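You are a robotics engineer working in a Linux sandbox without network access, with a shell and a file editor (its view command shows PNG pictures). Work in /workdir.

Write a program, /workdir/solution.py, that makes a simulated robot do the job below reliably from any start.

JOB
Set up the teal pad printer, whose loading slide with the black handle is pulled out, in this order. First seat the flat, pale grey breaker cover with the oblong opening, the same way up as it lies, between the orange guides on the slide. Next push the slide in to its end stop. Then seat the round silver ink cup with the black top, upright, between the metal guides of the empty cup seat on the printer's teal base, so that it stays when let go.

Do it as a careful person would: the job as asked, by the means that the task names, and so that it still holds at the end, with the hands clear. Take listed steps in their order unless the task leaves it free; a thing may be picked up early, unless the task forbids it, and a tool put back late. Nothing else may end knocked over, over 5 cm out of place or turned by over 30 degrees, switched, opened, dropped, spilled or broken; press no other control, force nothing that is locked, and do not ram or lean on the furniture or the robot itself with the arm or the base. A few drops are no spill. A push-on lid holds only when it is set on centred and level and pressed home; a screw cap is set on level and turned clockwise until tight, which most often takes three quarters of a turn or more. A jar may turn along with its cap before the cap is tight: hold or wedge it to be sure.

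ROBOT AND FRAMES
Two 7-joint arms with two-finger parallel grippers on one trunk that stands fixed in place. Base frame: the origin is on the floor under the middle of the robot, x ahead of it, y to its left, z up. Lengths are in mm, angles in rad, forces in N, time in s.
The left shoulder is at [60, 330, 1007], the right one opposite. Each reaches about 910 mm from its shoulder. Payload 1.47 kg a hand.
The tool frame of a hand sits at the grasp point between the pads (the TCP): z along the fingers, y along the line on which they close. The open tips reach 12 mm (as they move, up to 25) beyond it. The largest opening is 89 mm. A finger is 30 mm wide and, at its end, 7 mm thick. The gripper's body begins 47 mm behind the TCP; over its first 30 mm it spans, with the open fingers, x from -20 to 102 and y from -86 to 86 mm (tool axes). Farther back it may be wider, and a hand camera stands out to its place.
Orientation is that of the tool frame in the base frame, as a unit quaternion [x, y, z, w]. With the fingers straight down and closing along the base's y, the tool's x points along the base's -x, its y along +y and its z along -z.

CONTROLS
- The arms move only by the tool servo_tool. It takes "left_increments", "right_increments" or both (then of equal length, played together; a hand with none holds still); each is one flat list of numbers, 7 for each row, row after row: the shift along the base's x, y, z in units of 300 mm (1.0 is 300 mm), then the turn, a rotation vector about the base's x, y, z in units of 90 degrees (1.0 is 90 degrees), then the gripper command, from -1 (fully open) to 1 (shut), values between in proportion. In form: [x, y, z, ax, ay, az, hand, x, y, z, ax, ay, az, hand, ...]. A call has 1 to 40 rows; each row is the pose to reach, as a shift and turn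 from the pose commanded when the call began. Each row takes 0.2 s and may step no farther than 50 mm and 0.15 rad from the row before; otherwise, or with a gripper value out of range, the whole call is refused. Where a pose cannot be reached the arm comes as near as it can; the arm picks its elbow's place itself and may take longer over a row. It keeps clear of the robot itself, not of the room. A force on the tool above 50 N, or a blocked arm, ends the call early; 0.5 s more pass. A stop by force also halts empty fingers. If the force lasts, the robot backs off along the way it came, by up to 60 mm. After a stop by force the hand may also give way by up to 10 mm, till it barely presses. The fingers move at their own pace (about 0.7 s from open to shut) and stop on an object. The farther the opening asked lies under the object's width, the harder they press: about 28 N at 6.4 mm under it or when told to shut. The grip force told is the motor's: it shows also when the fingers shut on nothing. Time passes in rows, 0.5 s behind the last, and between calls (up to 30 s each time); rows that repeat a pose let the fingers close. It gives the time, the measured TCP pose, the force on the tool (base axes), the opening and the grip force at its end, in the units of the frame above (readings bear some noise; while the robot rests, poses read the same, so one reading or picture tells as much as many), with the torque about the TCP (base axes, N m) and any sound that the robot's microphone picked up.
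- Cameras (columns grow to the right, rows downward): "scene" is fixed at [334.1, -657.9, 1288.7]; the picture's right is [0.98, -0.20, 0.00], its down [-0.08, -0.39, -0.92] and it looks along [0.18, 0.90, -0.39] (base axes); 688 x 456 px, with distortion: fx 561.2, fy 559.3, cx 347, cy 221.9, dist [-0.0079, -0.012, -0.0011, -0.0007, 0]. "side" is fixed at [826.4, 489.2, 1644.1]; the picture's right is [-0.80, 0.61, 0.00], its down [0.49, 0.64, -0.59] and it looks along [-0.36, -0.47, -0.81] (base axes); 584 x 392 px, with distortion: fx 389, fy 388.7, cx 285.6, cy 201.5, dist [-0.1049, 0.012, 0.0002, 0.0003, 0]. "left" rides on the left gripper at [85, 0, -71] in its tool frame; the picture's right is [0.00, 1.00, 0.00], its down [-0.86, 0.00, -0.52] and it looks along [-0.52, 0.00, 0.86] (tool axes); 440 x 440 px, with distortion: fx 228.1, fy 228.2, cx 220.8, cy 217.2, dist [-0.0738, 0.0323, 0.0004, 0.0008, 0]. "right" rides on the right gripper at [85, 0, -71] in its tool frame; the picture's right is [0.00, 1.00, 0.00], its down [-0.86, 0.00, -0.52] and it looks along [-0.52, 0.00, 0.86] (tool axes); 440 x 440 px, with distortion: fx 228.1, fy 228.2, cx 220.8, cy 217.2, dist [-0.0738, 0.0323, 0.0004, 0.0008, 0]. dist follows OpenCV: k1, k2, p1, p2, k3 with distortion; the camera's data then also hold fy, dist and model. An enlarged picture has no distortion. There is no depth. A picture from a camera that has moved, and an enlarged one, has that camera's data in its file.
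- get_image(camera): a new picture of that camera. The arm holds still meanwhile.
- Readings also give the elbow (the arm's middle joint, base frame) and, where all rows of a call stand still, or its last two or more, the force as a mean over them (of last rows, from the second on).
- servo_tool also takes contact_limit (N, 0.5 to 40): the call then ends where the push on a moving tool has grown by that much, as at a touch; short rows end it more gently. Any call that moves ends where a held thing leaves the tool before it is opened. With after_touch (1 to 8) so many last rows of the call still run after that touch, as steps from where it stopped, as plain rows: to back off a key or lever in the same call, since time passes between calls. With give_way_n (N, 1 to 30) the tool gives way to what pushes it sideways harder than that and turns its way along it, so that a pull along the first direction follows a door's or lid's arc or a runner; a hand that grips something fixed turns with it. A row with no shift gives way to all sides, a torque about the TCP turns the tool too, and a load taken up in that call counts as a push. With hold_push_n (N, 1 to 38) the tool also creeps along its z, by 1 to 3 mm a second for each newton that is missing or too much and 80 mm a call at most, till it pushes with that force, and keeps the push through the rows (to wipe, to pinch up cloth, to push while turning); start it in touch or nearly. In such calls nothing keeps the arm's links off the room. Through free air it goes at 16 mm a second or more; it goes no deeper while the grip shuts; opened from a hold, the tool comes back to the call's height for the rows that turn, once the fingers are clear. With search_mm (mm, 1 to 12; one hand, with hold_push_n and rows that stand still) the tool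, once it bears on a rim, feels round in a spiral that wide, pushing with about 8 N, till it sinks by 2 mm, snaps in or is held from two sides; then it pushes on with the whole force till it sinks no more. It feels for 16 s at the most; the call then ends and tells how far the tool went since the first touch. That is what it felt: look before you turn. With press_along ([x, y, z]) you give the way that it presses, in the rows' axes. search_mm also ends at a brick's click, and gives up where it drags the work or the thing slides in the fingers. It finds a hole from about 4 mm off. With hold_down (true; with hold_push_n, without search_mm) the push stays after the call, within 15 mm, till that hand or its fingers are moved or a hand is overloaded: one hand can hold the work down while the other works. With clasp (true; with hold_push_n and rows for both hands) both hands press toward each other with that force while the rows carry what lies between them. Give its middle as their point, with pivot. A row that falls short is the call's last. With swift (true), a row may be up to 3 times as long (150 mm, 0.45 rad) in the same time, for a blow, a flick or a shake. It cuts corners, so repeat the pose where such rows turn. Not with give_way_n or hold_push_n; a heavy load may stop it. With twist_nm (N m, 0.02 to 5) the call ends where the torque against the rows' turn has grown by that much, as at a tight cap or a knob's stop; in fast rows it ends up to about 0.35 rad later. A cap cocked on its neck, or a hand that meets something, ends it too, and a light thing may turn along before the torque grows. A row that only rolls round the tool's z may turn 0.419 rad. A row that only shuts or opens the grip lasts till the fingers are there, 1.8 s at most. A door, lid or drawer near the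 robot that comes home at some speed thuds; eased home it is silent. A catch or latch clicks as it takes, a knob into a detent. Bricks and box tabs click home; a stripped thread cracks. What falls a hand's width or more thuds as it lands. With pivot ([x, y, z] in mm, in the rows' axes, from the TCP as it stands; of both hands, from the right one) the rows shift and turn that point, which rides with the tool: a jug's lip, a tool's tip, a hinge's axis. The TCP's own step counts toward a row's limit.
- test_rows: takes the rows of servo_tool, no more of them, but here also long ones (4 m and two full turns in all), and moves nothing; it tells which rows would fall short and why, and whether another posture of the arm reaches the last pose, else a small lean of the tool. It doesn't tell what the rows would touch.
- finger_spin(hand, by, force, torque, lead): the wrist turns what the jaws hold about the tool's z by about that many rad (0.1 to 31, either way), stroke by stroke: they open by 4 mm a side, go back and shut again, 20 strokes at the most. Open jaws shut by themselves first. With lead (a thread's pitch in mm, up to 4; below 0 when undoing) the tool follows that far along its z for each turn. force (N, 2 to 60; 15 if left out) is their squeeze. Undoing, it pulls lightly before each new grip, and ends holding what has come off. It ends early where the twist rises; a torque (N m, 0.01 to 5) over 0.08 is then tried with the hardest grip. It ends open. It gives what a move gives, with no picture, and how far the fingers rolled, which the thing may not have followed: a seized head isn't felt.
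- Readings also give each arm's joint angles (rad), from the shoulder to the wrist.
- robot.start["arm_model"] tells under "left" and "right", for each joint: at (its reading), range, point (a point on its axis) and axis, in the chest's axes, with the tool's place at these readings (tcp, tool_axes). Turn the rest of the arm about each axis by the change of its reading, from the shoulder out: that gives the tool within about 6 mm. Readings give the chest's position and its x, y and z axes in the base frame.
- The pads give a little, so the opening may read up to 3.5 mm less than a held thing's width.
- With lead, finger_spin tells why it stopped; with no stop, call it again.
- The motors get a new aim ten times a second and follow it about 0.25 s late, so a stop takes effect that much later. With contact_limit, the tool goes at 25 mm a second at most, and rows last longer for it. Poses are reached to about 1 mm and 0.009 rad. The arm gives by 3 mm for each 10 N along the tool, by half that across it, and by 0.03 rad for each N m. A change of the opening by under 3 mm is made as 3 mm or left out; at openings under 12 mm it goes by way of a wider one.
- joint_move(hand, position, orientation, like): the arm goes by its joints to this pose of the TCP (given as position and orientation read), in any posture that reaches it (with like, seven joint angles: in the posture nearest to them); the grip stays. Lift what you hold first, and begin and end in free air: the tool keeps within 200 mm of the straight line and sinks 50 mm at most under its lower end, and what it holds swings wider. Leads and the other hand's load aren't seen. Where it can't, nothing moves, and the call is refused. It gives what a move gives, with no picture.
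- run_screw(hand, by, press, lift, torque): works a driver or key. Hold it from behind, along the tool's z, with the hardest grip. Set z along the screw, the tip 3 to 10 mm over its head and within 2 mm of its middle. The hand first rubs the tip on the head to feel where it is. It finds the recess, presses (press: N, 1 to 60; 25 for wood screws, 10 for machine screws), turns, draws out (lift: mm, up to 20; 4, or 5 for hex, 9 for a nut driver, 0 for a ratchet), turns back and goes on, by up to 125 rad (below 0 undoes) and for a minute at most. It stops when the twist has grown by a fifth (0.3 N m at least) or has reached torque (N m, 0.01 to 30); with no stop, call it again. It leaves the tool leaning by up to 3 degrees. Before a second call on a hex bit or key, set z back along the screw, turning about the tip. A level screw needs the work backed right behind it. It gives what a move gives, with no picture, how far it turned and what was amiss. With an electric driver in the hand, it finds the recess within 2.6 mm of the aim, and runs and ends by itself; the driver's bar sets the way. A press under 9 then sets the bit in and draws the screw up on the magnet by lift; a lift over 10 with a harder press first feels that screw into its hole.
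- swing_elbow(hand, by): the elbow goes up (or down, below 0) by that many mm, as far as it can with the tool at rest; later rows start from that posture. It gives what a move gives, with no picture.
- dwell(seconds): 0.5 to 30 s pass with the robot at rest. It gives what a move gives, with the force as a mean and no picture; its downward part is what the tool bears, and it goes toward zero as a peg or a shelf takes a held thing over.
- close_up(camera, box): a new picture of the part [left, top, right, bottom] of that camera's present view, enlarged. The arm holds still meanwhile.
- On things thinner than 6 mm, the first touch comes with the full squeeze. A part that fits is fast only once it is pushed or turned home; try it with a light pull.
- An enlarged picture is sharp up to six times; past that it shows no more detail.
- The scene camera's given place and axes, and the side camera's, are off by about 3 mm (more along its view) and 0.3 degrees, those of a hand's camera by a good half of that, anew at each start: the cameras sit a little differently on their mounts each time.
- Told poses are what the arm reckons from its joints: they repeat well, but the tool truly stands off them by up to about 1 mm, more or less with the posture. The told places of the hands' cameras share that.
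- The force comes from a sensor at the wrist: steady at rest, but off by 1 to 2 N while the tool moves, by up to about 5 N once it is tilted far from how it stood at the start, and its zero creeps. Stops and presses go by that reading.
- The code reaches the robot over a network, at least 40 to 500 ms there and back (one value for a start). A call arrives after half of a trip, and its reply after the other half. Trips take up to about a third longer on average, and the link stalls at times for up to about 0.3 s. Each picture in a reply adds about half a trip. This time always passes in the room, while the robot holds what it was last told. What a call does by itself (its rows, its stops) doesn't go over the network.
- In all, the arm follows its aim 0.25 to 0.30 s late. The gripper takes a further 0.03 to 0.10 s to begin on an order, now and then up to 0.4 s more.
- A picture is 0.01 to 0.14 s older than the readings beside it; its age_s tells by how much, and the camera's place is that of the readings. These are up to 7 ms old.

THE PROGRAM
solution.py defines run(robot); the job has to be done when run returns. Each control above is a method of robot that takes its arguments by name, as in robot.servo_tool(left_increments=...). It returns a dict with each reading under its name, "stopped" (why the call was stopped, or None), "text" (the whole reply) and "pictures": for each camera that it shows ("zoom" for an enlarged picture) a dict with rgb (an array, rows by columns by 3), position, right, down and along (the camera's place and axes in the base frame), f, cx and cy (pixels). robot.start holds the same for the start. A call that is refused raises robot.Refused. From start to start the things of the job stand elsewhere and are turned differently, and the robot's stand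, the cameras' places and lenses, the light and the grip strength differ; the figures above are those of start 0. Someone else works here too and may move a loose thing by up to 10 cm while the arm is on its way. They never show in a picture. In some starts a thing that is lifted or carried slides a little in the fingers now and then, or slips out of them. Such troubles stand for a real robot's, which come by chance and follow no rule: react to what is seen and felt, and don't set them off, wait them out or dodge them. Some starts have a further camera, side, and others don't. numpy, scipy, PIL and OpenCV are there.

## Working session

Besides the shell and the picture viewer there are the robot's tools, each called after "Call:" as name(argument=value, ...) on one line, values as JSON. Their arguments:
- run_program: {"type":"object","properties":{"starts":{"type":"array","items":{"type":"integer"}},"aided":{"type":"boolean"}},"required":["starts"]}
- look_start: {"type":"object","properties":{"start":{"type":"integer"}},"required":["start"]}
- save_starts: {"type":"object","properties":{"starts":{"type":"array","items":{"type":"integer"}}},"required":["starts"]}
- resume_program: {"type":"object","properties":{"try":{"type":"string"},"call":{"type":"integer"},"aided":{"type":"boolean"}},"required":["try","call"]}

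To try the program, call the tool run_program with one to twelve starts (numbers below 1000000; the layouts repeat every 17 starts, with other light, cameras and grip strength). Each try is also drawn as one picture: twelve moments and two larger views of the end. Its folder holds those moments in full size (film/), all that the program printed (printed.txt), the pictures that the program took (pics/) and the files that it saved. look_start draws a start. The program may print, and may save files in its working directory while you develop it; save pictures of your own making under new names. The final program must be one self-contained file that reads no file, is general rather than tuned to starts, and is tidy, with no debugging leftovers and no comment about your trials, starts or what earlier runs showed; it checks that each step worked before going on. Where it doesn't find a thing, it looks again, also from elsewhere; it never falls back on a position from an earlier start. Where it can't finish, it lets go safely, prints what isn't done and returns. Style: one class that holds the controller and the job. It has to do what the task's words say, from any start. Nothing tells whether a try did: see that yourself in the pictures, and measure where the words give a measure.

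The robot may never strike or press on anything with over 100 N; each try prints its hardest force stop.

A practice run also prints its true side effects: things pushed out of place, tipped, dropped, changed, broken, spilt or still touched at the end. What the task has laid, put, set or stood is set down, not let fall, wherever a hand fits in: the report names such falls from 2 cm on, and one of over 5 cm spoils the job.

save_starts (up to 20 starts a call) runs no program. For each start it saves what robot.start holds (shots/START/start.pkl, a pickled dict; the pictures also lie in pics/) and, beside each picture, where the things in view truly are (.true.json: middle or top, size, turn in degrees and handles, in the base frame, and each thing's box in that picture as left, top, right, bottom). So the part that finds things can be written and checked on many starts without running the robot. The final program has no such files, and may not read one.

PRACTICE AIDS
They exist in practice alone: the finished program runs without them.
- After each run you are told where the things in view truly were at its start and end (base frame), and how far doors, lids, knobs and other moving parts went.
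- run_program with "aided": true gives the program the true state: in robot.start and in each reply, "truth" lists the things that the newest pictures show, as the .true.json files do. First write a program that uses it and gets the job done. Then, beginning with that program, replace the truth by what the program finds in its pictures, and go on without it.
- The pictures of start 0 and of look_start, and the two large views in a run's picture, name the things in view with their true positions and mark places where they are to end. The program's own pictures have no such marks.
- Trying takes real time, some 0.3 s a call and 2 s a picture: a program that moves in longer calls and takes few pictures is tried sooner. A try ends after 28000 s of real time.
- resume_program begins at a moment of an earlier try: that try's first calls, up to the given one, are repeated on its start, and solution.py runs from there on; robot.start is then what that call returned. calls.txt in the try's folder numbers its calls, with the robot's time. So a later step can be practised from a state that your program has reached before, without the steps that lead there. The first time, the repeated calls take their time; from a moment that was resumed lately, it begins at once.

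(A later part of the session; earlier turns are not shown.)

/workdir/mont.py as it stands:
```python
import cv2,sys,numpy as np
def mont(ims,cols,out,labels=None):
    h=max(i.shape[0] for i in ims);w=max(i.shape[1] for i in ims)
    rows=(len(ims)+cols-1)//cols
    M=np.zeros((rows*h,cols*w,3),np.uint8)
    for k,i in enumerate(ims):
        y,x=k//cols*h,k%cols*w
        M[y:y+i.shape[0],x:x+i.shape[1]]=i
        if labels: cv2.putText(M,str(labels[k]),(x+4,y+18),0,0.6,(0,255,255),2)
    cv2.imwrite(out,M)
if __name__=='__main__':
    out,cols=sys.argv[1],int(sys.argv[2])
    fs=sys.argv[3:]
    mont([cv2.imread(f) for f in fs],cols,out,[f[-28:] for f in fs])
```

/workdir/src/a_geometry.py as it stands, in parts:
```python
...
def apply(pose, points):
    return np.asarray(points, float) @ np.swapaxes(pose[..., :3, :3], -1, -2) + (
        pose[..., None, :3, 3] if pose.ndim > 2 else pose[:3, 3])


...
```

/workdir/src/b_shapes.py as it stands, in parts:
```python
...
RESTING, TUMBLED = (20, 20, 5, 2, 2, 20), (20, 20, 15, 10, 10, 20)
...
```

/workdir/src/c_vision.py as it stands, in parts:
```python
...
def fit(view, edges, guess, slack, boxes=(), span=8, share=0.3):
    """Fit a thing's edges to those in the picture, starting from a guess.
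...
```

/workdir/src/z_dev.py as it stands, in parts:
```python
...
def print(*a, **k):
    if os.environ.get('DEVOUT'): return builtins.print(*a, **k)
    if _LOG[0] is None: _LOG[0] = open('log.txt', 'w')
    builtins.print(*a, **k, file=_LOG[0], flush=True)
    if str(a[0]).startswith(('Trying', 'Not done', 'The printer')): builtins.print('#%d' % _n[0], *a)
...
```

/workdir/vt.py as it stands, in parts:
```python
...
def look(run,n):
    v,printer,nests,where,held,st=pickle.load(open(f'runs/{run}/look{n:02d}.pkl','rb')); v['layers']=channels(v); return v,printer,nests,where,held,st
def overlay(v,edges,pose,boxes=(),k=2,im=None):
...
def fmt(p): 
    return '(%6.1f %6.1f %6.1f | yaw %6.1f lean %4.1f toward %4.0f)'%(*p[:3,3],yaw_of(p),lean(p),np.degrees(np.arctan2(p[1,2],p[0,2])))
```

Call:
run_program(starts=[8,11,12,13,14,15,16,7])

```text
start 8: the program ran to its end; ended at 281 s after 136 calls; force stops 0; side effects: none; picture: runs/012_start8/film.png
truly, at the start (base frame, mm): blank breaker cover middle [562.0, -128.0, 830.0], turned -4.0 degrees; pad printer fixture top [640.0, -6.0, 876.0], turned -90.0 degrees; pad printer loading slide middle [605.0, -6.0, 872.0], slid to 130.0 (shut 0.0, open 130.0); ink cup middle [575.0, 229.0, 848.0], turned -112.0 degrees; ink cup seat top [780.0, 200.0, 870.0], turned -90.0 degrees; pad printer power switch middle [675.0, -146.0, 905.0], turned to 0.0 degrees (shut 0.0, open 90.0); pad printer print button middle [681.0, -234.0, 905.0], slid to -0.0 (shut 0.0, open 2.0); pad printer printing pad middle [770.0, 30.0, 1000.0], slid to -0.0 (shut 0.0, open 70.0); thirty-two amp unmarked breaker handle middle [741.0, 357.0, 893.0], turned to -18.0 degrees (shut -18.0, open 18.0)
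truly, at the end (base frame, mm): blank breaker cover middle [770.0, -6.0, 886.0], turned 180.0 degrees; pad printer fixture top [770.0, -6.0, 876.0], turned -90.0 degrees; pad printer loading slide middle [735.0, -6.0, 872.0], slid to -0.0 (shut 0.0, open 130.0); ink cup middle [780.0, 201.0, 898.0], turned -115.0 degrees; ink cup seat top [780.0, 200.0, 870.0], turned -90.0 degrees; lens cloth middle [554.0, 498.0, 821.0], its own corners [[476.0, 561.0, 824.0], [491.0, 424.0, 821.0], [628.0, 436.0, 824.0], [613.0, 573.0, 821.0]], 100% lying open; pad printer print button middle [681.0, -234.0, 905.0], slid to -0.0 (shut 0.0, open 2.0); pad printer power switch middle [675.0, -146.0, 905.0], turned to 0.0 degrees (shut 0.0, open 90.0); thirty-two amp unmarked breaker handle middle [741.0, 357.0, 893.0], turned to -18.0 degrees (shut -18.0, open 18.0); hundred twenty-five amp unmarked breaker handle middle [741.0, 467.0, 893.0], turned to -18.0 degrees (shut -18.0, open 18.0)
truly, parts that move: pad printer loading slide slides from 0 (shut) to 130 (open) mm: 130 at the start, -0 to 130 on the way, -0 at the end; pad printer power switch turns from 0 (shut) to 90 (open) degrees: 0 at the start, 0 to 0 on the way, 0 at the end; pad printer print button slides from 0 (shut) to 2 (open) mm: -0 at the start, -0 to -0 on the way, -0 at the end; pad printer printing pad slides from 0 (shut) to 70 (open) mm: -0 at the start, -0 to -0 on the way, -0 at the end; thirty-two amp unmarked breaker handle turns from -18 (shut) to 18 (open) degrees: -18 at the start, -18 to -18 on the way, -18 at the end; hundred twenty-five amp unmarked breaker handle turns from -18 (shut) to 18 (open) degrees: -18 at the start, -18 to -18 on the way, -18 at the end; sixty-three amp breaker handle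 turns from -18 (shut) to 18 (open) degrees: -18 at the start, -18 to -18 on the way, -18 at the end
#20 Trying to seat the breaker cover: the breaker cover slipped out of the fingers
#32 Trying to seat the breaker cover: the breaker cover slipped out of the fingers
#44 Trying to seat the breaker cover: the breaker cover slipped out of the fingers
#60 Trying to seat the breaker cover: the breaker cover can't be lined up
#65 Trying to seat the breaker cover: the breaker cover can't be lined up
#126 Trying to seat the ink cup: the ink cup can't be lined up
#136 The printer is set up.

start 11: the program ran to its end; ended at 205 s after 86 calls; force stops 0; side effects: none; picture: runs/012_start11/film.png
truly, at the start (base frame, mm): blank breaker cover middle [580.0, -159.0, 830.0], turned -117.0 degrees; pad printer fixture top [640.0, -6.0, 876.0], turned -90.0 degrees; pad printer loading slide middle [605.0, -6.0, 872.0], slid to 130.0 (shut 0.0, open 130.0); ink cup middle [485.0, 272.0, 848.0], turned -20.0 degrees; ink cup seat top [780.0, 200.0, 870.0], turned -90.0 degrees; pad printer power switch middle [675.0, -146.0, 905.0], turned to 0.0 degrees (shut 0.0, open 90.0); pad printer print button middle [681.0, -234.0, 905.0], slid to -0.0 (shut 0.0, open 2.0); pad printer printing pad middle [770.0, 30.0, 1000.0], slid to -0.0 (shut 0.0, open 70.0); thirty-two amp unmarked breaker handle middle [741.0, 324.0, 893.0], turned to -18.0 degrees (shut -18.0, open 18.0); lens cloth middle [554.0, 498.0, 821.0], its own corners [[476.0, 561.0, 824.0], [491.0, 424.0, 821.0], [628.0, 436.0, 824.0], [613.0, 573.0, 821.0]], 100% lying open; unmarked circuit breaker middle [750.0, 324.0, 852.0], turned -92.0 degrees
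truly, at the end (base frame, mm): blank breaker cover middle [773.0, -6.0, 886.0], turned -180.0 degrees; pad printer loading slide middle [735.0, -6.0, 872.0], slid to -0.0 (shut 0.0, open 130.0); ink cup middle [781.0, 200.0, 898.0], turned -36.0 degrees; ink cup seat top [780.0, 200.0, 870.0], turned -90.0 degrees; lens cloth middle [554.0, 498.0, 821.0], its own corners [[476.0, 561.0, 824.0], [491.0, 424.0, 821.0], [628.0, 436.0, 824.0], [613.0, 573.0, 821.0]], 100% lying open; pad printer print button middle [681.0, -234.0, 905.0], slid to -0.0 (shut 0.0, open 2.0); pad printer power switch middle [675.0, -146.0, 905.0], turned to 0.0 degrees (shut 0.0, open 90.0); thirty-two amp unmarked breaker handle middle [741.0, 324.0, 893.0], turned to -18.0 degrees (shut -18.0, open 18.0); hundred twenty-five amp unmarked breaker handle middle [741.0, 434.0, 893.0], turned to -18.0 degrees (shut -18.0, open 18.0)
truly, parts that move: pad printer loading slide slides from 0 (shut) to 130 (open) mm: 130 at the start, -0 to 130 on the way, -0 at the end; pad printer power switch turns from 0 (shut) to 90 (open) degrees: 0 at the start, 0 to 0 on the way, 0 at the end; pad printer print button slides from 0 (shut) to 2 (open) mm: -0 at the start, -0 to -0 on the way, -0 at the end; pad printer printing pad slides from 0 (shut) to 70 (open) mm: -0 at the start, -0 to -0 on the way, -0 at the end; thirty-two amp unmarked breaker handle turns from -18 (shut) to 18 (open) degrees: -18 at the start, -18 to -18 on the way, -18 at the end; hundred twenty-five amp unmarked breaker handle turns from -18 (shut) to 18 (open) degrees: -18 at the start, -18 to -18 on the way, -18 at the end; sixty-three amp breaker handle turns from -18 (shut) to 18 (open) degrees: -18 at the start, -18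 to -18 on the way, -18 at the end
#75 Trying to seat the ink cup: the ink cup can't be lined up
#86 The printer is set up.

start 12: the program ran to its end; ended at 148 s after 53 calls; force stops 0; side effects: none; picture: runs/012_start12/film.png
truly, at the start (base frame, mm): blank breaker cover middle [582.0, -264.0, 830.0], turned -66.0 degrees; pad printer fixture top [640.0, 44.0, 876.0], turned -90.0 degrees; pad printer loading slide middle [605.0, 44.0, 872.0], slid to 130.0 (shut 0.0, open 130.0); ink cup middle [491.0, 161.0, 848.0], turned 149.0 degrees; ink cup seat top [780.0, 250.0, 870.0], turned -90.0 degrees; pad printer power switch middle [675.0, -96.0, 905.0], turned to 0.0 degrees (shut 0.0, open 90.0); pad printer print button middle [681.0, -184.0, 905.0], slid to -0.0 (shut 0.0, open 2.0); pad printer printing pad middle [770.0, 80.0, 1000.0], slid to -0.0 (shut 0.0, open 70.0)
truly, at the end (base frame, mm): blank breaker cover middle [773.0, 44.0, 886.0], turned 0.0 degrees; pad printer fixture top [770.0, 44.0, 876.0], turned -90.0 degrees; pad printer loading slide middle [735.0, 44.0, 872.0], slid to -0.0 (shut 0.0, open 130.0); ink cup middle [781.0, 251.0, 898.0], turned 148.0 degrees; ink cup seat top [780.0, 250.0, 870.0], turned -90.0 degrees; lens cloth middle [554.0, 548.0, 821.0], its own corners [[476.0, 611.0, 824.0], [491.0, 474.0, 821.0], [628.0, 486.0, 824.0], [613.0, 623.0, 821.0]], 100% lying open; pad printer print button middle [681.0, -184.0, 905.0], slid to -0.0 (shut 0.0, open 2.0); thirty-two amp unmarked breaker handle middle [741.0, 380.0, 893.0], turned to -18.0 degrees (shut -18.0, open 18.0)
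truly, parts that move: pad printer loading slide slides from 0 (shut) to 130 (open) mm: 130 at the start, -0 to 130 on the way, -0 at the end; pad printer power switch turns from 0 (shut) to 90 (open) degrees: 0 at the start, 0 to 0 on the way, 0 at the end; pad printer print button slides from 0 (shut) to 2 (open) mm: -0 at the start, -0 to -0 on the way, -0 at the end; pad printer printing pad slides from 0 (shut) to 70 (open) mm: -0 at the start, -0 to -0 on the way, -0 at the end; thirty-two amp unmarked breaker handle turns from -18 (shut) to 18 (open) degrees: -18 at the start, -18 to -18 on the way, -18 at the end; hundred twenty-five amp unmarked breaker handle turns from -18 (shut) to 18 (open) degrees: -18 at the start, -18 to -18 on the way, -18 at the end; sixty-three amp breaker handle turns from -18 (shut) to 18 (open) degrees: -18 at the start, -18 to -18 on the way, -18 at the end
#53 The printer is set up.

start 13: the program ran to its end; ended at 239 s after 88 calls; force stops 0; side effects: none; picture: runs/012_start13/film.png
truly, at the start (base frame, mm): blank breaker cover middle [573.0, -279.0, 830.0], turned -121.0 degrees; pad printer fixture top [640.0, 94.0, 876.0], turned -90.0 degrees; pad printer loading slide middle [605.0, 94.0, 872.0], slid to 130.0 (shut 0.0, open 130.0); ink cup middle [507.0, 446.0, 848.0], turned 8.0 degrees; ink cup seat top [780.0, 300.0, 870.0], turned -90.0 degrees; pad printer power switch middle [675.0, -46.0, 905.0], turned to 0.0 degrees (shut 0.0, open 90.0); pad printer print button middle [681.0, -134.0, 905.0], slid to -0.0 (shut 0.0, open 2.0); pad printer printing pad middle [770.0, 130.0, 1000.0], slid to -0.0 (shut 0.0, open 70.0)
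truly, at the end (base frame, mm): blank breaker cover middle [772.0, 94.0, 886.0], turned 0.0 degrees; pad printer fixture top [770.0, 94.0, 876.0], turned -90.0 degrees; pad printer loading slide middle [735.0, 94.0, 872.0], slid to -0.0 (shut 0.0, open 130.0); ink cup middle [780.0, 300.0, 898.0], turned -4.0 degrees; ink cup seat top [780.0, 300.0, 870.0], turned -90.0 degrees; lens cloth middle [554.0, 598.0, 821.0], its own corners [[476.0, 661.0, 824.0], [491.0, 524.0, 821.0], [628.0, 536.0, 824.0], [613.0, 673.0, 821.0]], 100% lying open; pad printer print button middle [681.0, -134.0, 905.0], slid to -0.0 (shut 0.0, open 2.0); thirty-two amp unmarked breaker handle middle [741.0, 466.0, 893.0], turned to -18.0 degrees (shut -18.0, open 18.0)
truly, parts that move: pad printer loading slide slides from 0 (shut) to 130 (open) mm: 130 at the start, -0 to 130 on the way, -0 at the end; pad printer power switch turns from 0 (shut) to 90 (open) degrees: 0 at the start, 0 to 0 on the way, 0 at the end; pad printer print button slides from 0 (shut) to 2 (open) mm: -0 at the start, -0 to -0 on the way, -0 at the end; pad printer printing pad slides from 0 (shut) to 70 (open) mm: -0 at the start, -0 to -0 on the way, -0 at the end; thirty-two amp unmarked breaker handle turns from -18 (shut) to 18 (open) degrees: -18 at the start, -18 to -18 on the way, -18 at the end; hundred twenty-five amp unmarked breaker handle turns from -18 (shut) to 18 (open) degrees: -18 at the start, -18 to -18 on the way, -18 at the end
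#88 The printer is set up.

start 14: the program ran to its end; ended at 246 s after 85 calls; force stops 0; side effects: none; picture: runs/012_start14/film.png
truly, at the start (base frame, mm): blank breaker cover middle [583.0, -266.0, 830.0], turned -103.0 degrees; pad printer fixture top [640.0, 94.0, 876.0], turned -90.0 degrees; pad printer loading slide middle [605.0, 94.0, 872.0], slid to 130.0 (shut 0.0, open 130.0); ink cup middle [607.0, 380.0, 848.0], turned 151.0 degrees; ink cup seat top [780.0, 300.0, 870.0], turned -90.0 degrees; pad printer power switch middle [675.0, -46.0, 905.0], turned to 0.0 degrees (shut 0.0, open 90.0); pad printer print button middle [681.0, -134.0, 905.0], slid to -0.0 (shut 0.0, open 2.0); pad printer printing pad middle [770.0, 130.0, 1000.0], slid to -0.0 (shut 0.0, open 70.0)
truly, at the end (base frame, mm): blank breaker cover middle [771.0, 94.0, 886.0], turned 180.0 degrees; pad printer loading slide middle [735.0, 94.0, 872.0], slid to -0.0 (shut 0.0, open 130.0); ink cup middle [781.0, 300.0, 898.0], turned 153.0 degrees; ink cup seat top [780.0, 300.0, 870.0], turned -90.0 degrees; lens cloth middle [554.0, 598.0, 821.0], its own corners [[476.0, 661.0, 824.0], [491.0, 524.0, 821.0], [628.0, 536.0, 824.0], [613.0, 673.0, 821.0]], 100% lying open; pad printer print button middle [681.0, -134.0, 905.0], slid to -0.0 (shut 0.0, open 2.0)
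truly, parts that move: pad printer loading slide slides from 0 (shut) to 130 (open) mm: 130 at the start, -0 to 130 on the way, -0 at the end; pad printer power switch turns from 0 (shut) to 90 (open) degrees: 0 at the start, 0 to 0 on the way, 0 at the end; pad printer print button slides from 0 (shut) to 2 (open) mm: -0 at the start, -0 to -0 on the way, -0 at the end; pad printer printing pad slides from 0 (shut) to 70 (open) mm: -0 at the start, -0 to -0 on the way, -0 at the end
#20 Trying to seat the breaker cover: the breaker cover slipped out of the fingers
#67 Trying to seat the ink cup: the ink cup slipped out of the fingers
#85 The printer is set up.

start 15: the program ran to its end; ended at 169 s after 66 calls; force stops 0; side effects: none; picture: runs/012_start15/film.png
truly, at the start (base frame, mm): blank breaker cover middle [554.0, -274.0, 830.0], turned -122.0 degrees; pad printer fixture top [640.0, 94.0, 876.0], turned -90.0 degrees; pad printer loading slide middle [605.0, 94.0, 872.0], slid to 130.0 (shut 0.0, open 130.0); ink cup middle [492.0, 466.0, 848.0], turned 159.0 degrees; ink cup seat top [780.0, 300.0, 870.0], turned -90.0 degrees; pad printer power switch middle [675.0, -46.0, 905.0], turned to 0.0 degrees (shut 0.0, open 90.0); pad printer print button middle [681.0, -134.0, 905.0], slid to -0.0 (shut 0.0, open 2.0); pad printer printing pad middle [770.0, 130.0, 1000.0], slid to -0.0 (shut 0.0, open 70.0)
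truly, at the end (base frame, mm): blank breaker cover middle [770.0, 95.0, 886.0], turned 0.0 degrees; pad printer fixture top [770.0, 94.0, 876.0], turned -90.0 degrees; pad printer loading slide middle [735.0, 94.0, 872.0], slid to -0.0 (shut 0.0, open 130.0); ink cup middle [781.0, 300.0, 898.0], turned 159.0 degrees; ink cup seat top [780.0, 300.0, 870.0], turned -90.0 degrees; lens cloth middle [554.0, 598.0, 821.0], its own corners [[476.0, 661.0, 824.0], [491.0, 524.0, 821.0], [628.0, 536.0, 824.0], [613.0, 673.0, 821.0]], 100% lying open; pad printer print button middle [681.0, -134.0, 905.0], slid to -0.0 (shut 0.0, open 2.0)
truly, parts that move: pad printer loading slide slides from 0 (shut) to 130 (open) mm: 130 at the start, -0 to 130 on the way, -0 at the end; pad printer power switch turns from 0 (shut) to 90 (open) degrees: 0 at the start, 0 to 0 on the way, 0 at the end; pad printer print button slides from 0 (shut) to 2 (open) mm: -0 at the start, -0 to -0 on the way, -0 at the end; pad printer printing pad slides from 0 (shut) to 70 (open) mm: -0 at the start, -0 to -0 on the way, -0 at the end; thirty-two amp unmarked breaker handle turns from -18 (shut) to 18 (open) degrees: -18 at the start, -18 to -18 on the way, -18 at the end; hundred twenty-five amp unmarked breaker handle turns from -18 (shut) to 18 (open) degrees: -18 at the start, -18 to -18 on the way, -18 at the end; laser marker mark button slides from 0 (shut) to 2 (open) mm: -0 at the start, -0 to -0 on the way, -0 at the end
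#66 The printer is set up.

start 16: the program ran to its end; ended at 138 s after 55 calls; force stops 0; side effects: none; picture: runs/012_start16/film.png
truly, at the start (base frame, mm): blank breaker cover middle [564.0, -265.0, 830.0], turned 149.0 degrees; pad printer fixture top [640.0, -6.0, 876.0], turned -90.0 degrees; pad printer loading slide middle [605.0, -6.0, 872.0], slid to 130.0 (shut 0.0, open 130.0); ink cup middle [499.0, 205.0, 848.0], turned -163.0 degrees; ink cup seat top [780.0, 200.0, 870.0], turned -90.0 degrees; pad printer power switch middle [675.0, -146.0, 905.0], turned to 0.0 degrees (shut 0.0, open 90.0); pad printer print button middle [681.0, -234.0, 905.0], slid to -0.0 (shut 0.0, open 2.0); pad printer printing pad middle [770.0, 30.0, 1000.0], slid to -0.0 (shut 0.0, open 70.0)
truly, at the end (base frame, mm): blank breaker cover middle [772.0, -5.0, 886.0], turned -180.0 degrees; pad printer fixture top [770.0, -6.0, 876.0], turned -90.0 degrees; pad printer loading slide middle [735.0, -6.0, 872.0], slid to -0.0 (shut 0.0, open 130.0); ink cup middle [781.0, 200.0, 898.0], turned -161.0 degrees; ink cup seat top [780.0, 200.0, 870.0], turned -90.0 degrees; lens cloth middle [554.0, 498.0, 821.0], its own corners [[476.0, 561.0, 824.0], [491.0, 424.0, 821.0], [628.0, 436.0, 824.0], [613.0, 573.0, 821.0]], 100% lying open; pad printer print button middle [681.0, -234.0, 905.0], slid to -0.0 (shut 0.0, open 2.0); pad printer power switch middle [675.0, -146.0, 905.0], turned to 0.0 degrees (shut 0.0, open 90.0)
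truly, parts that move: pad printer loading slide slides from 0 (shut) to 130 (open) mm: 130 at the start, -0 to 130 on the way, -0 at the end; pad printer power switch turns from 0 (shut) to 90 (open) degrees: 0 at the start, 0 to 0 on the way, 0 at the end; pad printer print button slides from 0 (shut) to 2 (open) mm: -0 at the start, -0 to -0 on the way, -0 at the end; pad printer printing pad slides from 0 (shut) to 70 (open) mm: -0 at the start, -0 to -0 on the way, -0 at the end; thirty-two amp unmarked breaker handle turns from -18 (shut) to 18 (open) degrees: -18 at the start, -18 to -18 on the way, -18 at the end; hundred twenty-five amp unmarked breaker handle turns from -18 (shut) to 18 (open) degrees: -18 at the start, -18 to -18 on the way, -18 at the end
#55 The printer is set up.

start 7: the program ran to its end; ended at 204 s after 78 calls; force stops 0; side effects: none; picture: runs/012_start7/film.png
truly, at the start (base frame, mm): blank breaker cover middle [547.0, -177.0, 830.0], turned 126.0 degrees; pad printer fixture top [640.0, -6.0, 876.0], turned -90.0 degrees; pad printer loading slide middle [605.0, -6.0, 872.0], slid to 130.0 (shut 0.0, open 130.0); ink cup middle [486.0, 224.0, 848.0], turned -66.0 degrees; ink cup seat top [780.0, 200.0, 870.0], turned -90.0 degrees; pad printer power switch middle [675.0, -146.0, 905.0], turned to 0.0 degrees (shut 0.0, open 90.0); pad printer print button middle [681.0, -234.0, 905.0], slid to -0.0 (shut 0.0, open 2.0); pad printer printing pad middle [770.0, 30.0, 1000.0], slid to -0.0 (shut 0.0, open 70.0)
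truly, at the end (base frame, mm): blank breaker cover middle [769.0, -6.0, 886.0], turned -178.0 degrees; pad printer fixture top [770.0, -6.0, 876.0], turned -90.0 degrees; pad printer loading slide middle [735.0, -6.0, 872.0], slid to -0.0 (shut 0.0, open 130.0); ink cup middle [475.0, 296.0, 851.0], turned -21.0 degrees; ink cup seat top [780.0, 200.0, 870.0], turned -90.0 degrees; lens cloth middle [554.0, 498.0, 821.0], its own corners [[476.0, 561.0, 824.0], [491.0, 424.0, 821.0], [628.0, 436.0, 824.0], [613.0, 573.0, 821.0]], 100% lying open; pad printer print button middle [681.0, -234.0, 905.0], slid to -0.0 (shut 0.0, open 2.0); pad printer power switch middle [675.0, -146.0, 905.0], turned to 0.0 degrees (shut 0.0, open 90.0); thirty-two amp unmarked breaker handle middle [741.0, 309.0, 893.0], turned to -18.0 degrees (shut -18.0, open 18.0); hundred twenty-five amp unmarked breaker handle middle [741.0, 419.0, 893.0], turned to -18.0 degrees (shut -18.0, open 18.0)
truly, parts that move: pad printer loading slide slides from 0 (shut) to 130 (open) mm: 130 at the start, -0 to 130 on the way, -0 at the end; pad printer power switch turns from 0 (shut) to 90 (open) degrees: 0 at the start, 0 to 0 on the way, 0 at the end; pad printer print button slides from 0 (shut) to 2 (open) mm: -0 at the start, -0 to -0 on the way, -0 at the end; pad printer printing pad slides from 0 (shut) to 70 (open) mm: -0 at the start, -0 to -0 on the way, -0 at the end; thirty-two amp unmarked breaker handle turns from -18 (shut) to 18 (open) degrees: -18 at the start, -18 to -18 on the way, -18 at the end; hundred twenty-five amp unmarked breaker handle turns from -18 (shut) to 18 (open) degrees: -18 at the start, -18 to -18 on the way, -18 at the end; sixty-three amp breaker handle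 turns from -18 (shut) to 18 (open) degrees: -18 at the start, -18 to -18 on the way, -18 at the end
#55 Trying to seat the ink cup: the ink cup slipped out of the fingers
solution.py:384: RuntimeWarning: invalid value encountered in divide
  across = tangent[:, ::-1] * (1, -1) / norm(tangent, axis=1, keepdims=True)
solution.py:104: RuntimeWarning: invalid value encountered in cast
  counts = np.maximum(lengths // 4, 1).astype(int)
#70 Trying to seat the ink cup: repeats may not contain negative values.
#71 Trying to seat the ink cup: repeats may not contain negative values.
#72 Trying to seat the ink cup: repeats may not contain negative values.
#73 Trying to seat the ink cup: repeats may not contain negative values.
#74 Trying to seat the ink cup: repeats may not contain negative values.
#75 Trying to seat the ink cup: repeats may not contain negative values.
#76 Trying to seat the ink cup: repeats may not contain negative values.
#78 Not done: seat the ink cup
```

```bash
cd /workdir && sed -n '/#5[0-5] /,$p' runs/012_start7/log.txt | cut -c1-260 | head -90
```

```text
  #50 133.6s l n3 ( 486.9  225.3  855.8 | f  15.0 t 30.2) err 0.6 0.003  w59.2 F [0.0, 0.5, 4.0] J [-0.5, -0.1, 0.7, 2.6, -1.0, 0.2, 1.4] e1302  
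  #51 135.4s l n5 ( 486.9  225.5  867.2 | f  15.0 t 30.2) err 0.6 0.000 10 w59.2 F [0.2, 0.8, -1.6] J [-0.4, -0.2, 0.7, 2.6, -0.8, 0.2, 1.3] e1303  
place ( 781.8  202.3  867.1 |    0.1) True 1.4s
route left [('( 733.7  202.6  929.5 | f  15.0 t 30.2)', 12), ('( 781.7  202.7  929.5 | f  15.0 t 30.1)', 24)] 0.5s
  #52 141.3s l n14 ( 733.2  202.8  929.3 | f  15.0 t 30.5) err 0.6 0.004  w33.5 F [0.4, 0.6, 0.5] J [-0.3, 0.6, 0.6, 1.6, -0.9, 0.7, 1.1] e1231 stopped in row 14 (left hand): the held thing left the tool; the commanded pose is now the measured one 
  #53 143.0s l n4 ( 733.2  202.8  929.3 | f  15.0 t 30.5) err 0.0 0.000  w0.0 F [0.2, 0.6, 0.4] J [-0.3, 0.6, 0.6, 1.6, -0.9, 0.7, 1.1] e1231  
  #54 145.0s l n6 ( 733.0  202.3  999.3 | f  15.0 t 30.5) err 0.5 0.000  w0.0 F [0.2, 0.7, 0.5] J [-0.3, 0.5, 0.7, 1.6, -0.8, 0.8, 1.0] e1245  
  #55 147.1s l n3 ( 733.0  202.3  999.1 | f  15.0 t 30.5) err 0.2 0.000  w88.8 F [0.3, 0.9, 0.2] J [-0.3, 0.5, 0.7, 1.6, -0.8, 0.8, 1.0] e1245  
Trying to seat the ink cup: the ink cup slipped out of the fingers
  #56 look 14 left
survey [] unknown: ['ink cup']  K[29 | 58 55 45 44 37 36] 0.8s
  #57 look 15 right
survey [] unknown: ['ink cup']  K[11 | 45 45 42 37 37 37] 1.2s
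route left [('( 420.0   60.0 1110.0 | f  -0.0 t 35.0)', 27)] 0.1s
  #58 153.4s l n11 ( 420.2   60.8 1109.9 | f  -0.1 t 35.0) err 0.8 0.003  w88.8 F [0.6, 0.7, 0.5] J [-0.1, -0.6, 0.7, 2.3, 0.0, 0.9, 0.6] e1269  
  #59 look 16 left
survey [] unknown: ['ink cup']  K[- | 45 45 44 42 40 38] 1.3s
route left [('( 380.0  360.0 1130.0 | f  -0.0 t 25.0)', 254)] 0.1s
  #60 158.0s l n9 ( 379.5  360.1 1130.1 | f   0.2 t 25.1) err 0.5 0.005  w88.8 F [0.2, 0.7, 0.2] J [-0.0, -0.9, -0.1, 2.4, -0.0, 1.2, -0.1] e1233  
  #61 160.1s r n3 ( 379.4 -359.6 1129.5 | f   0.2 t 25.0) err 0.1 0.000  w88.8 F [0.1, -0.1, -0.1] J [-0.0, -0.9, -0.1, 2.4, -0.0, 1.2, -0.1] e1234  
  #62 look 17 right
survey [] unknown: ['ink cup']  K[11 | 54 45 40 38 37 37] 1.2s
  #63 look 18 left
survey [('ink cup', '( 493.5  320.8  847.6 |   46.1 lean 94.7 to -127)', 94.7)] unknown: []  K[14 | 96 96 96 96 60 55] 1.3s
grip 121 left (  -6.0    0.0   38.0 | f  -0.0 t 55.0) ( 470.2  290.4  850.5 | f-127.4 t 39.7) 6.7s
  #64 172.0s l n3 ( 379.7  359.7 1130.0 | f   0.2 t 25.1) err 0.1 0.000  w82.0 F [0.1, 0.6, 0.2] J [-0.0, -0.9, -0.1, 2.4, -0.0, 1.2, -0.1] e1233  
route left [('( 442.7  255.2  904.3 | f-127.4 t 39.7)', 39)] 0.1s
  #65 177.1s l n21 ( 425.1  284.7  968.9 | f -90.8 t 21.4) err 0.6 0.005  w82.0 F [-0.2, 0.2, 0.3] J [0.4, -0.3, -0.1, 2.3, -0.4, 1.2, -1.1] e1304  
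  #66 179.8s l n9 ( 442.0  255.1  904.4 | f-127.3 t 39.7) err 0.7 0.002  w82.0 F [-0.1, 0.7, 1.1] J [0.4, -0.2, 0.1, 2.6, -0.9, 0.9, -1.1] e1303  
  #67 look 19 left
survey [('ink cup', '( 495.3  318.8  851.7 |   45.3 lean 94.5 to -128)', 94.5)] unknown: []  K[76 11 25 11 25 15 28 31 13] 0.3s
grip 81 left (   0.0    0.0   38.0 | f  -0.0 t 45.0) ( 472.0  289.0  848.7 | f-128.1 t 49.5) 6.7s
route left [('( 438.8  247.3  894.1 | f-128.1 t 49.5)', 35)] 0.1s
  #68 188.9s l n3 ( 440.0  246.6  894.5 | f-128.5 t 49.5) err 1.5 0.008  w82.0 F [0.0, 1.0, 1.0] J [0.5, -0.1, 0.1, 2.6, -1.1, 1.0, -0.9] e1304  
  #69 look 20 left
survey [] unknown: ['ink cup']  K[59 25 29 32 23 33 24 18 10] 0.2s
  #70 look 21 left
Trying to seat the ink cup: repeats may not contain negative values.
  #71 look 22 left
Trying to seat the ink cup: repeats may not contain negative values.
  #72 look 23 left
Trying to seat the ink cup: repeats may not contain negative values.
  #73 look 24 left
Trying to seat the ink cup: repeats may not contain negative values.
  #74 look 25 left
Trying to seat the ink cup: repeats may not contain negative values.
  #75 look 26 left
Trying to seat the ink cup: repeats may not contain negative values.
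  #76 look 27 left
Trying to seat the ink cup: repeats may not contain negative values.
route left [('( 380.0  360.0 1130.0 | f  -0.0 t 25.0)', 68)] 0.1s
  #77 200.7s l n21 ( 399.4  323.1 1051.1 | f -42.8 t  0.2) err 1.2 0.005  w82.0 F [-0.1, 0.3, 0.0] J [0.2, -0.5, -0.2, 2.3, -0.1, 1.4, -0.7] e1290  
  #78 203.9s l n11 ( 379.5  359.9 1130.0 | f   0.0 t 25.0) err 0.5 0.002  w82.0 F [0.4, 0.5, 0.1] J [-0.0, -0.9, -0.1, 2.4, -0.0, 1.2, -0.1] e1234  
Not done: seat the ink cup
```

View /workdir/runs/012_start7/film.png

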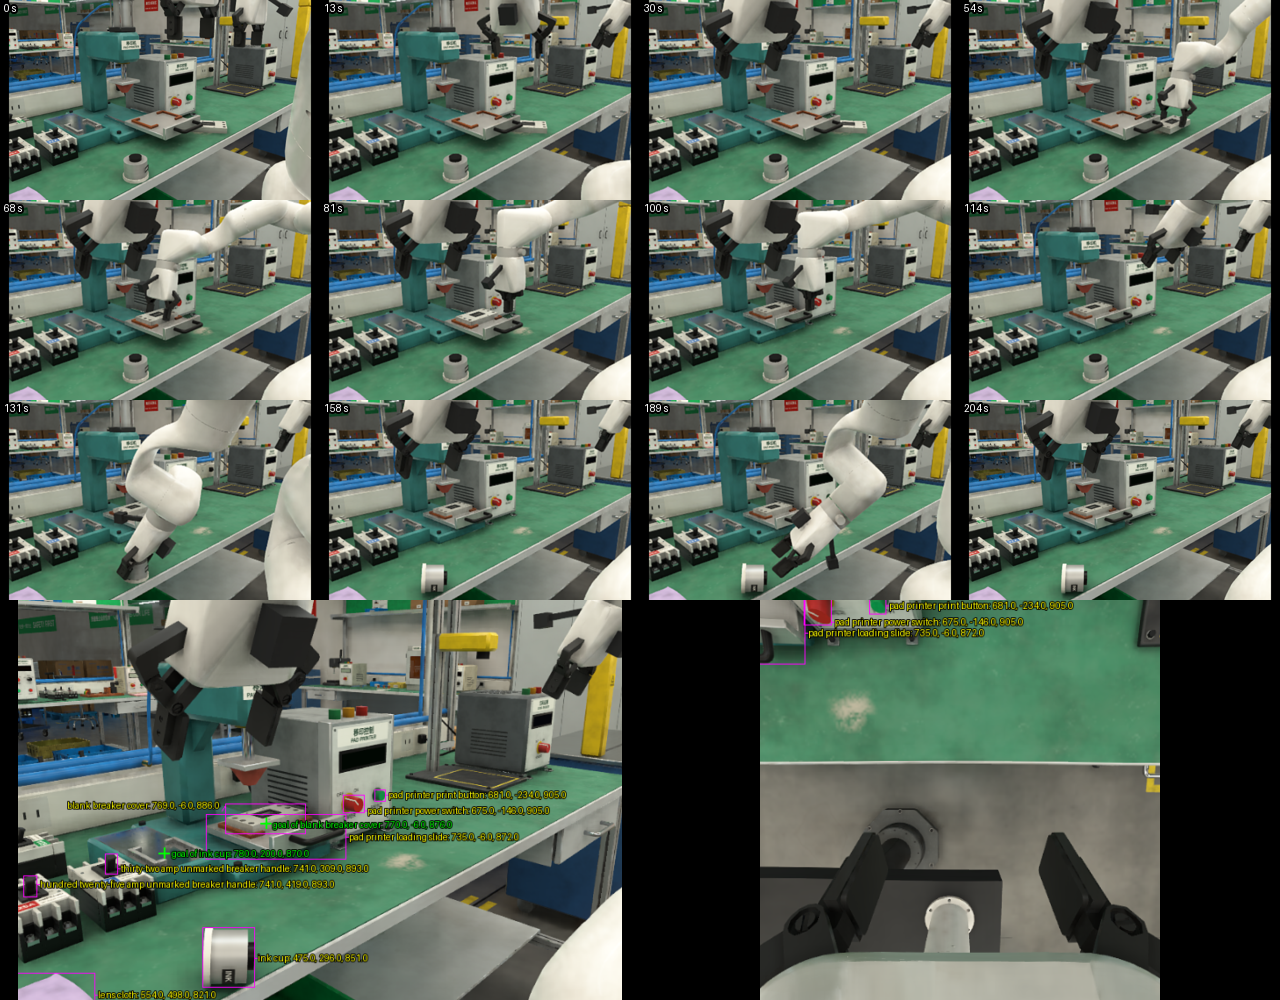

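```bash
cd /workdir && cat > t3.py <<'E'
from vt import *
ims=[]
p=None
for n in (18,19,20):
    v,printer,nests,where,held,st=look('012_start7',n)
    if n==18:
        g=look('012_start7',19)[3]['ink cup']
    else: g=where['ink cup']
    p,s=fit(v,cup_edges,g,RESTING); print(n,fmt(g),fmt(p),s, apply(inv(p),v['position']).round())
    ims.append(overlay(v,cup_edges,p))
mont(ims,3,'v/a.png')
E
python3 t3.py
```

```text
18 ( 493.5  320.8  847.6 | yaw   46.1 lean 94.7 toward -127) ( 493.5  320.8  847.7 | yaw   46.2 lean 94.7 toward -127) 0.963855421686747 [-383.  -74.  -22.]
19 ( 493.5  320.8  847.6 | yaw   46.1 lean 94.7 toward -127) ( 495.3  318.8  851.7 | yaw   45.3 lean 94.5 toward -128) 0.7629733520336606 [-69.  -1. 188.]
20 ( 495.3  318.8  851.7 | yaw   45.3 lean 94.5 toward -128) ( 494.0  317.6  852.8 | yaw   44.9 lean 94.2 toward -128) 0.5953177257525084 [-38.   0. 196.]
```

View /workdir/v/a.png

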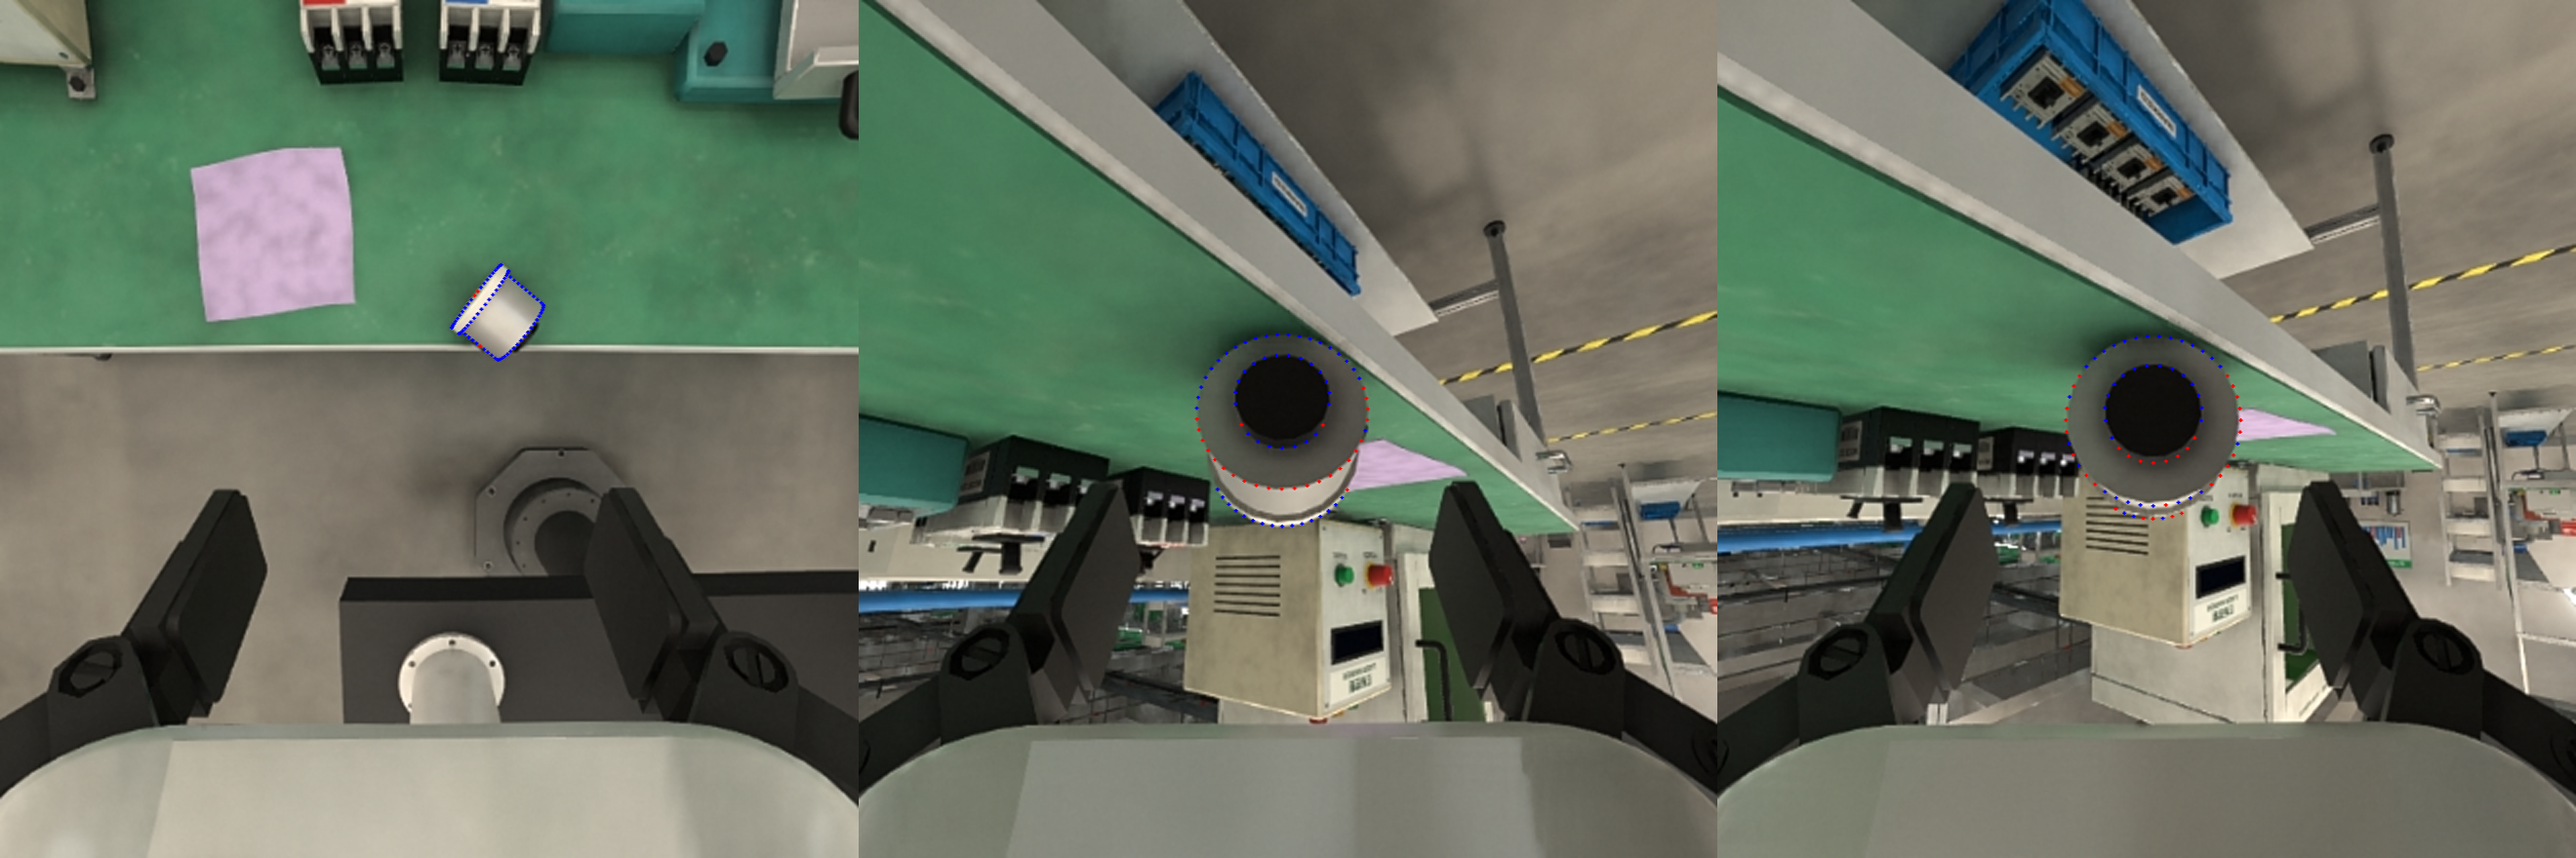

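```bash
cd /workdir && sed -n '/#6[0-9] /,/#79 /p' runs/012_start11/log.txt | cut -c1-170 | head -60
```

```text
  #60 155.3s l n2 ( 454.7  252.1  918.4 | f  30.2 t 29.8) err 0.2 0.008  w82.1 F [-0.4, 0.4, 0.2] J [0.3, -0.3, -0.0, 2.7, -0.7, 0.6, 1.4] e1300  
  #61 159.8s l n19 ( 485.2  269.6  858.0 | f  30.3 t 30.1) err 0.6 0.003 4 w82.1 F [-0.3, 0.2, 0.2] J [0.2, -0.1, -0.0, 2.6, -1.0, 0.4, 1.6] e1304  
  #62 look 13 left
survey [('ink cup', '( 484.3  269.6  819.5 |    0.2)', 0.1)] unknown: []  K[83] 0.0s
  #63 161.8s l n3 ( 484.8  269.1  857.9 | f  30.2 t 30.0) err 0.6 0.004  w60.1 F [-0.9, 0.2, -0.2] J [0.2, -0.1, -0.0, 2.6, -1.0, 0.4, 1.6] e1304  
  #64 163.5s l n5 ( 484.8  270.0  870.0 | f  30.3 t 30.0) err 0.9 0.002 10 w60.1 F [-0.2, 0.1, -2.0] J [0.2, -0.1, -0.0, 2.6, -0.9, 0.4, 1.6] e1304  
place ( 777.9  199.1  869.6 |  -14.9) True 1.5s
route left [('( 653.8  198.5  932.1 | f  15.2 t 30.1)', 22), ('( 778.8  198.8  932.1 | f  15.2 t 30.1)', 24)] 0.5s
  #65 168.3s l n11 ( 654.1  198.7  932.1 | f  15.0 t 30.4) err 0.3 0.009  w60.1 F [-0.3, 0.2, -1.4] J [0.2, 0.2, 0.0, 2.0, -0.6, 0.5, 1.0] e1279  
  #66 170.6s l n8 ( 778.2  198.2  932.0 | f  15.2 t 30.0) err 0.9 0.005  w60.1 F [-0.6, 0.5, -1.9] J [0.2, 0.6, 0.1, 1.4, -0.5, 0.7, 0.8] e1212  
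  #67 look 14 left
load ( 768.6  194.6  894.9 |  -15.4 lean 11.0 to 12) in tool [-27.4   1.1  27.1]  K[75 | 77 77 77 76 75 75]
nest True ( 779.0  198.4  870.3 |   -0.0)  S[98]
place ( 779.0  198.4  870.3 |  -15.0) True 1.5s
route left [('( 781.5  200.5  932.7 | f  15.1 t 41.0)', 20)] 0.1s
  #68 173.9s l n3 ( 781.8  200.4  933.0 | f  15.2 t 41.1) err 0.4 0.005  w60.1 F [-0.4, 0.3, -1.8] J [0.3, 0.6, -0.1, 1.6, -0.7, 0.4, 1.1] e1222  
  #69 look 15 left
load ( 788.0  200.4  895.1 |  -15.2 lean 11.3 to -167) in tool [-20.4   1.3  32.5]  K[76 | 77 77 76 76 76 76]
nest True ( 778.9  198.0  870.1 |    0.1)  S[99]
place ( 778.9  198.0  870.1 |  -14.9) True 1.4s
route left [('( 779.9  199.7  932.5 | f  15.2 t 29.9)', 21)] 0.1s
  #70 177.1s l n3 ( 780.5  199.8  932.4 | f  14.9 t 29.8) err 0.6 0.006  w60.1 F [0.0, 0.6, -1.5] J [0.2, 0.6, 0.1, 1.4, -0.5, 0.7, 0.8] e1209  
  #71 look 16 left
load ( 770.4  196.1  894.8 |  -15.6 lean 11.0 to 14) in tool [-28.    1.   27.3]  K[75 | 75 75 75 75 75 75]
nest True ( 779.2  198.5  870.6 |   -0.1)  S[100]
place ( 779.2  198.5  870.6 |  -15.1) True 1.5s
route left [('( 782.1  200.3  933.5 | f  15.0 t 40.8)', 20)] 0.1s
  #72 180.3s l n3 ( 781.8  200.3  933.5 | f  14.9 t 40.8) err 0.3 0.001  w60.1 F [0.1, 0.2, -1.7] J [0.3, 0.6, -0.1, 1.6, -0.7, 0.4, 1.0] e1221  
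  #73 look 17 left
load ( 788.2  200.6  895.0 |  -15.6 lean 10.9 to -165) in tool [-20.4   1.3  33.3]  K[78 78 50 78 78 50 80]
nest True ( 779.2  198.2  870.2 |    0.1)  S[99]
place ( 779.2  198.2  870.2 |  -14.9) True 1.3s
route left [('( 779.9  199.8  933.2 | f  15.2 t 29.9)', 21)] 0.0s
  #74 183.3s l n3 ( 779.6  199.2  932.9 | f  15.5 t 30.1) err 0.7 0.008  w60.1 F [-0.4, 0.2, -1.8] J [0.2, 0.6, 0.1, 1.4, -0.5, 0.7, 0.8] e1211  
  #75 look 18 left
load ( 779.4  198.0  894.2 |  -14.6 lean 0.5 to -146) in tool [-19.8   1.2  33.2]  K[76 | 76 76 76 76 76 74]
nest True ( 779.1  198.4  870.2 |   -0.0)  S[100]
Trying to seat the ink cup: the ink cup can't be lined up
place ( 779.1  198.4  870.2 |  -15.0) True 1.4s
  #76 look 19 left
load ( 770.4  195.7  895.4 |  -15.0 lean 10.6 to 14) in tool [-27.2   1.   27.6]  K[76 76 80]
nest True ( 779.1  198.5  870.2 |   -0.0)  S[100]
place ( 779.1  198.5  870.2 |  -15.0) True 1.3s
route left [('( 781.4  200.2  932.9 | f  15.0 t 40.7)', 21)] 0.1s
  #77 188.0s l n3 ( 781.6  201.0  932.9 | f  14.9 t 40.4) err 0.9 0.006  w60.1 F [0.2, 0.6, -1.9] J [0.3, 0.6, -0.1, 1.6, -0.7, 0.4, 1.0] e1222  
  #78 look 20 left
load ( 787.8  201.2  894.7 |  -15.5 lean 10.6 to -166) in tool [-20.2   1.1  33. ]  K[77 77 64 80]
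nest True ( 779.0  198.2  870.2 |    0.1)  S[100]
place ( 779.0  198.2  870.2 |  -14.9) True 1.4s
route left [('( 779.8  199.7  932.8 | f  15.2 t 29.8)', 20)] 0.1s
  #79 191.1s l n3 ( 779.5  199.2  933.1 | f  15.0 t 29.9) err 0.6 0.003  w60.1 F [-0.3, 0.2, -1.7] J [0.2, 0.6, 0.1, 1.4, -0.4, 0.7, 0.8] e1211  
```

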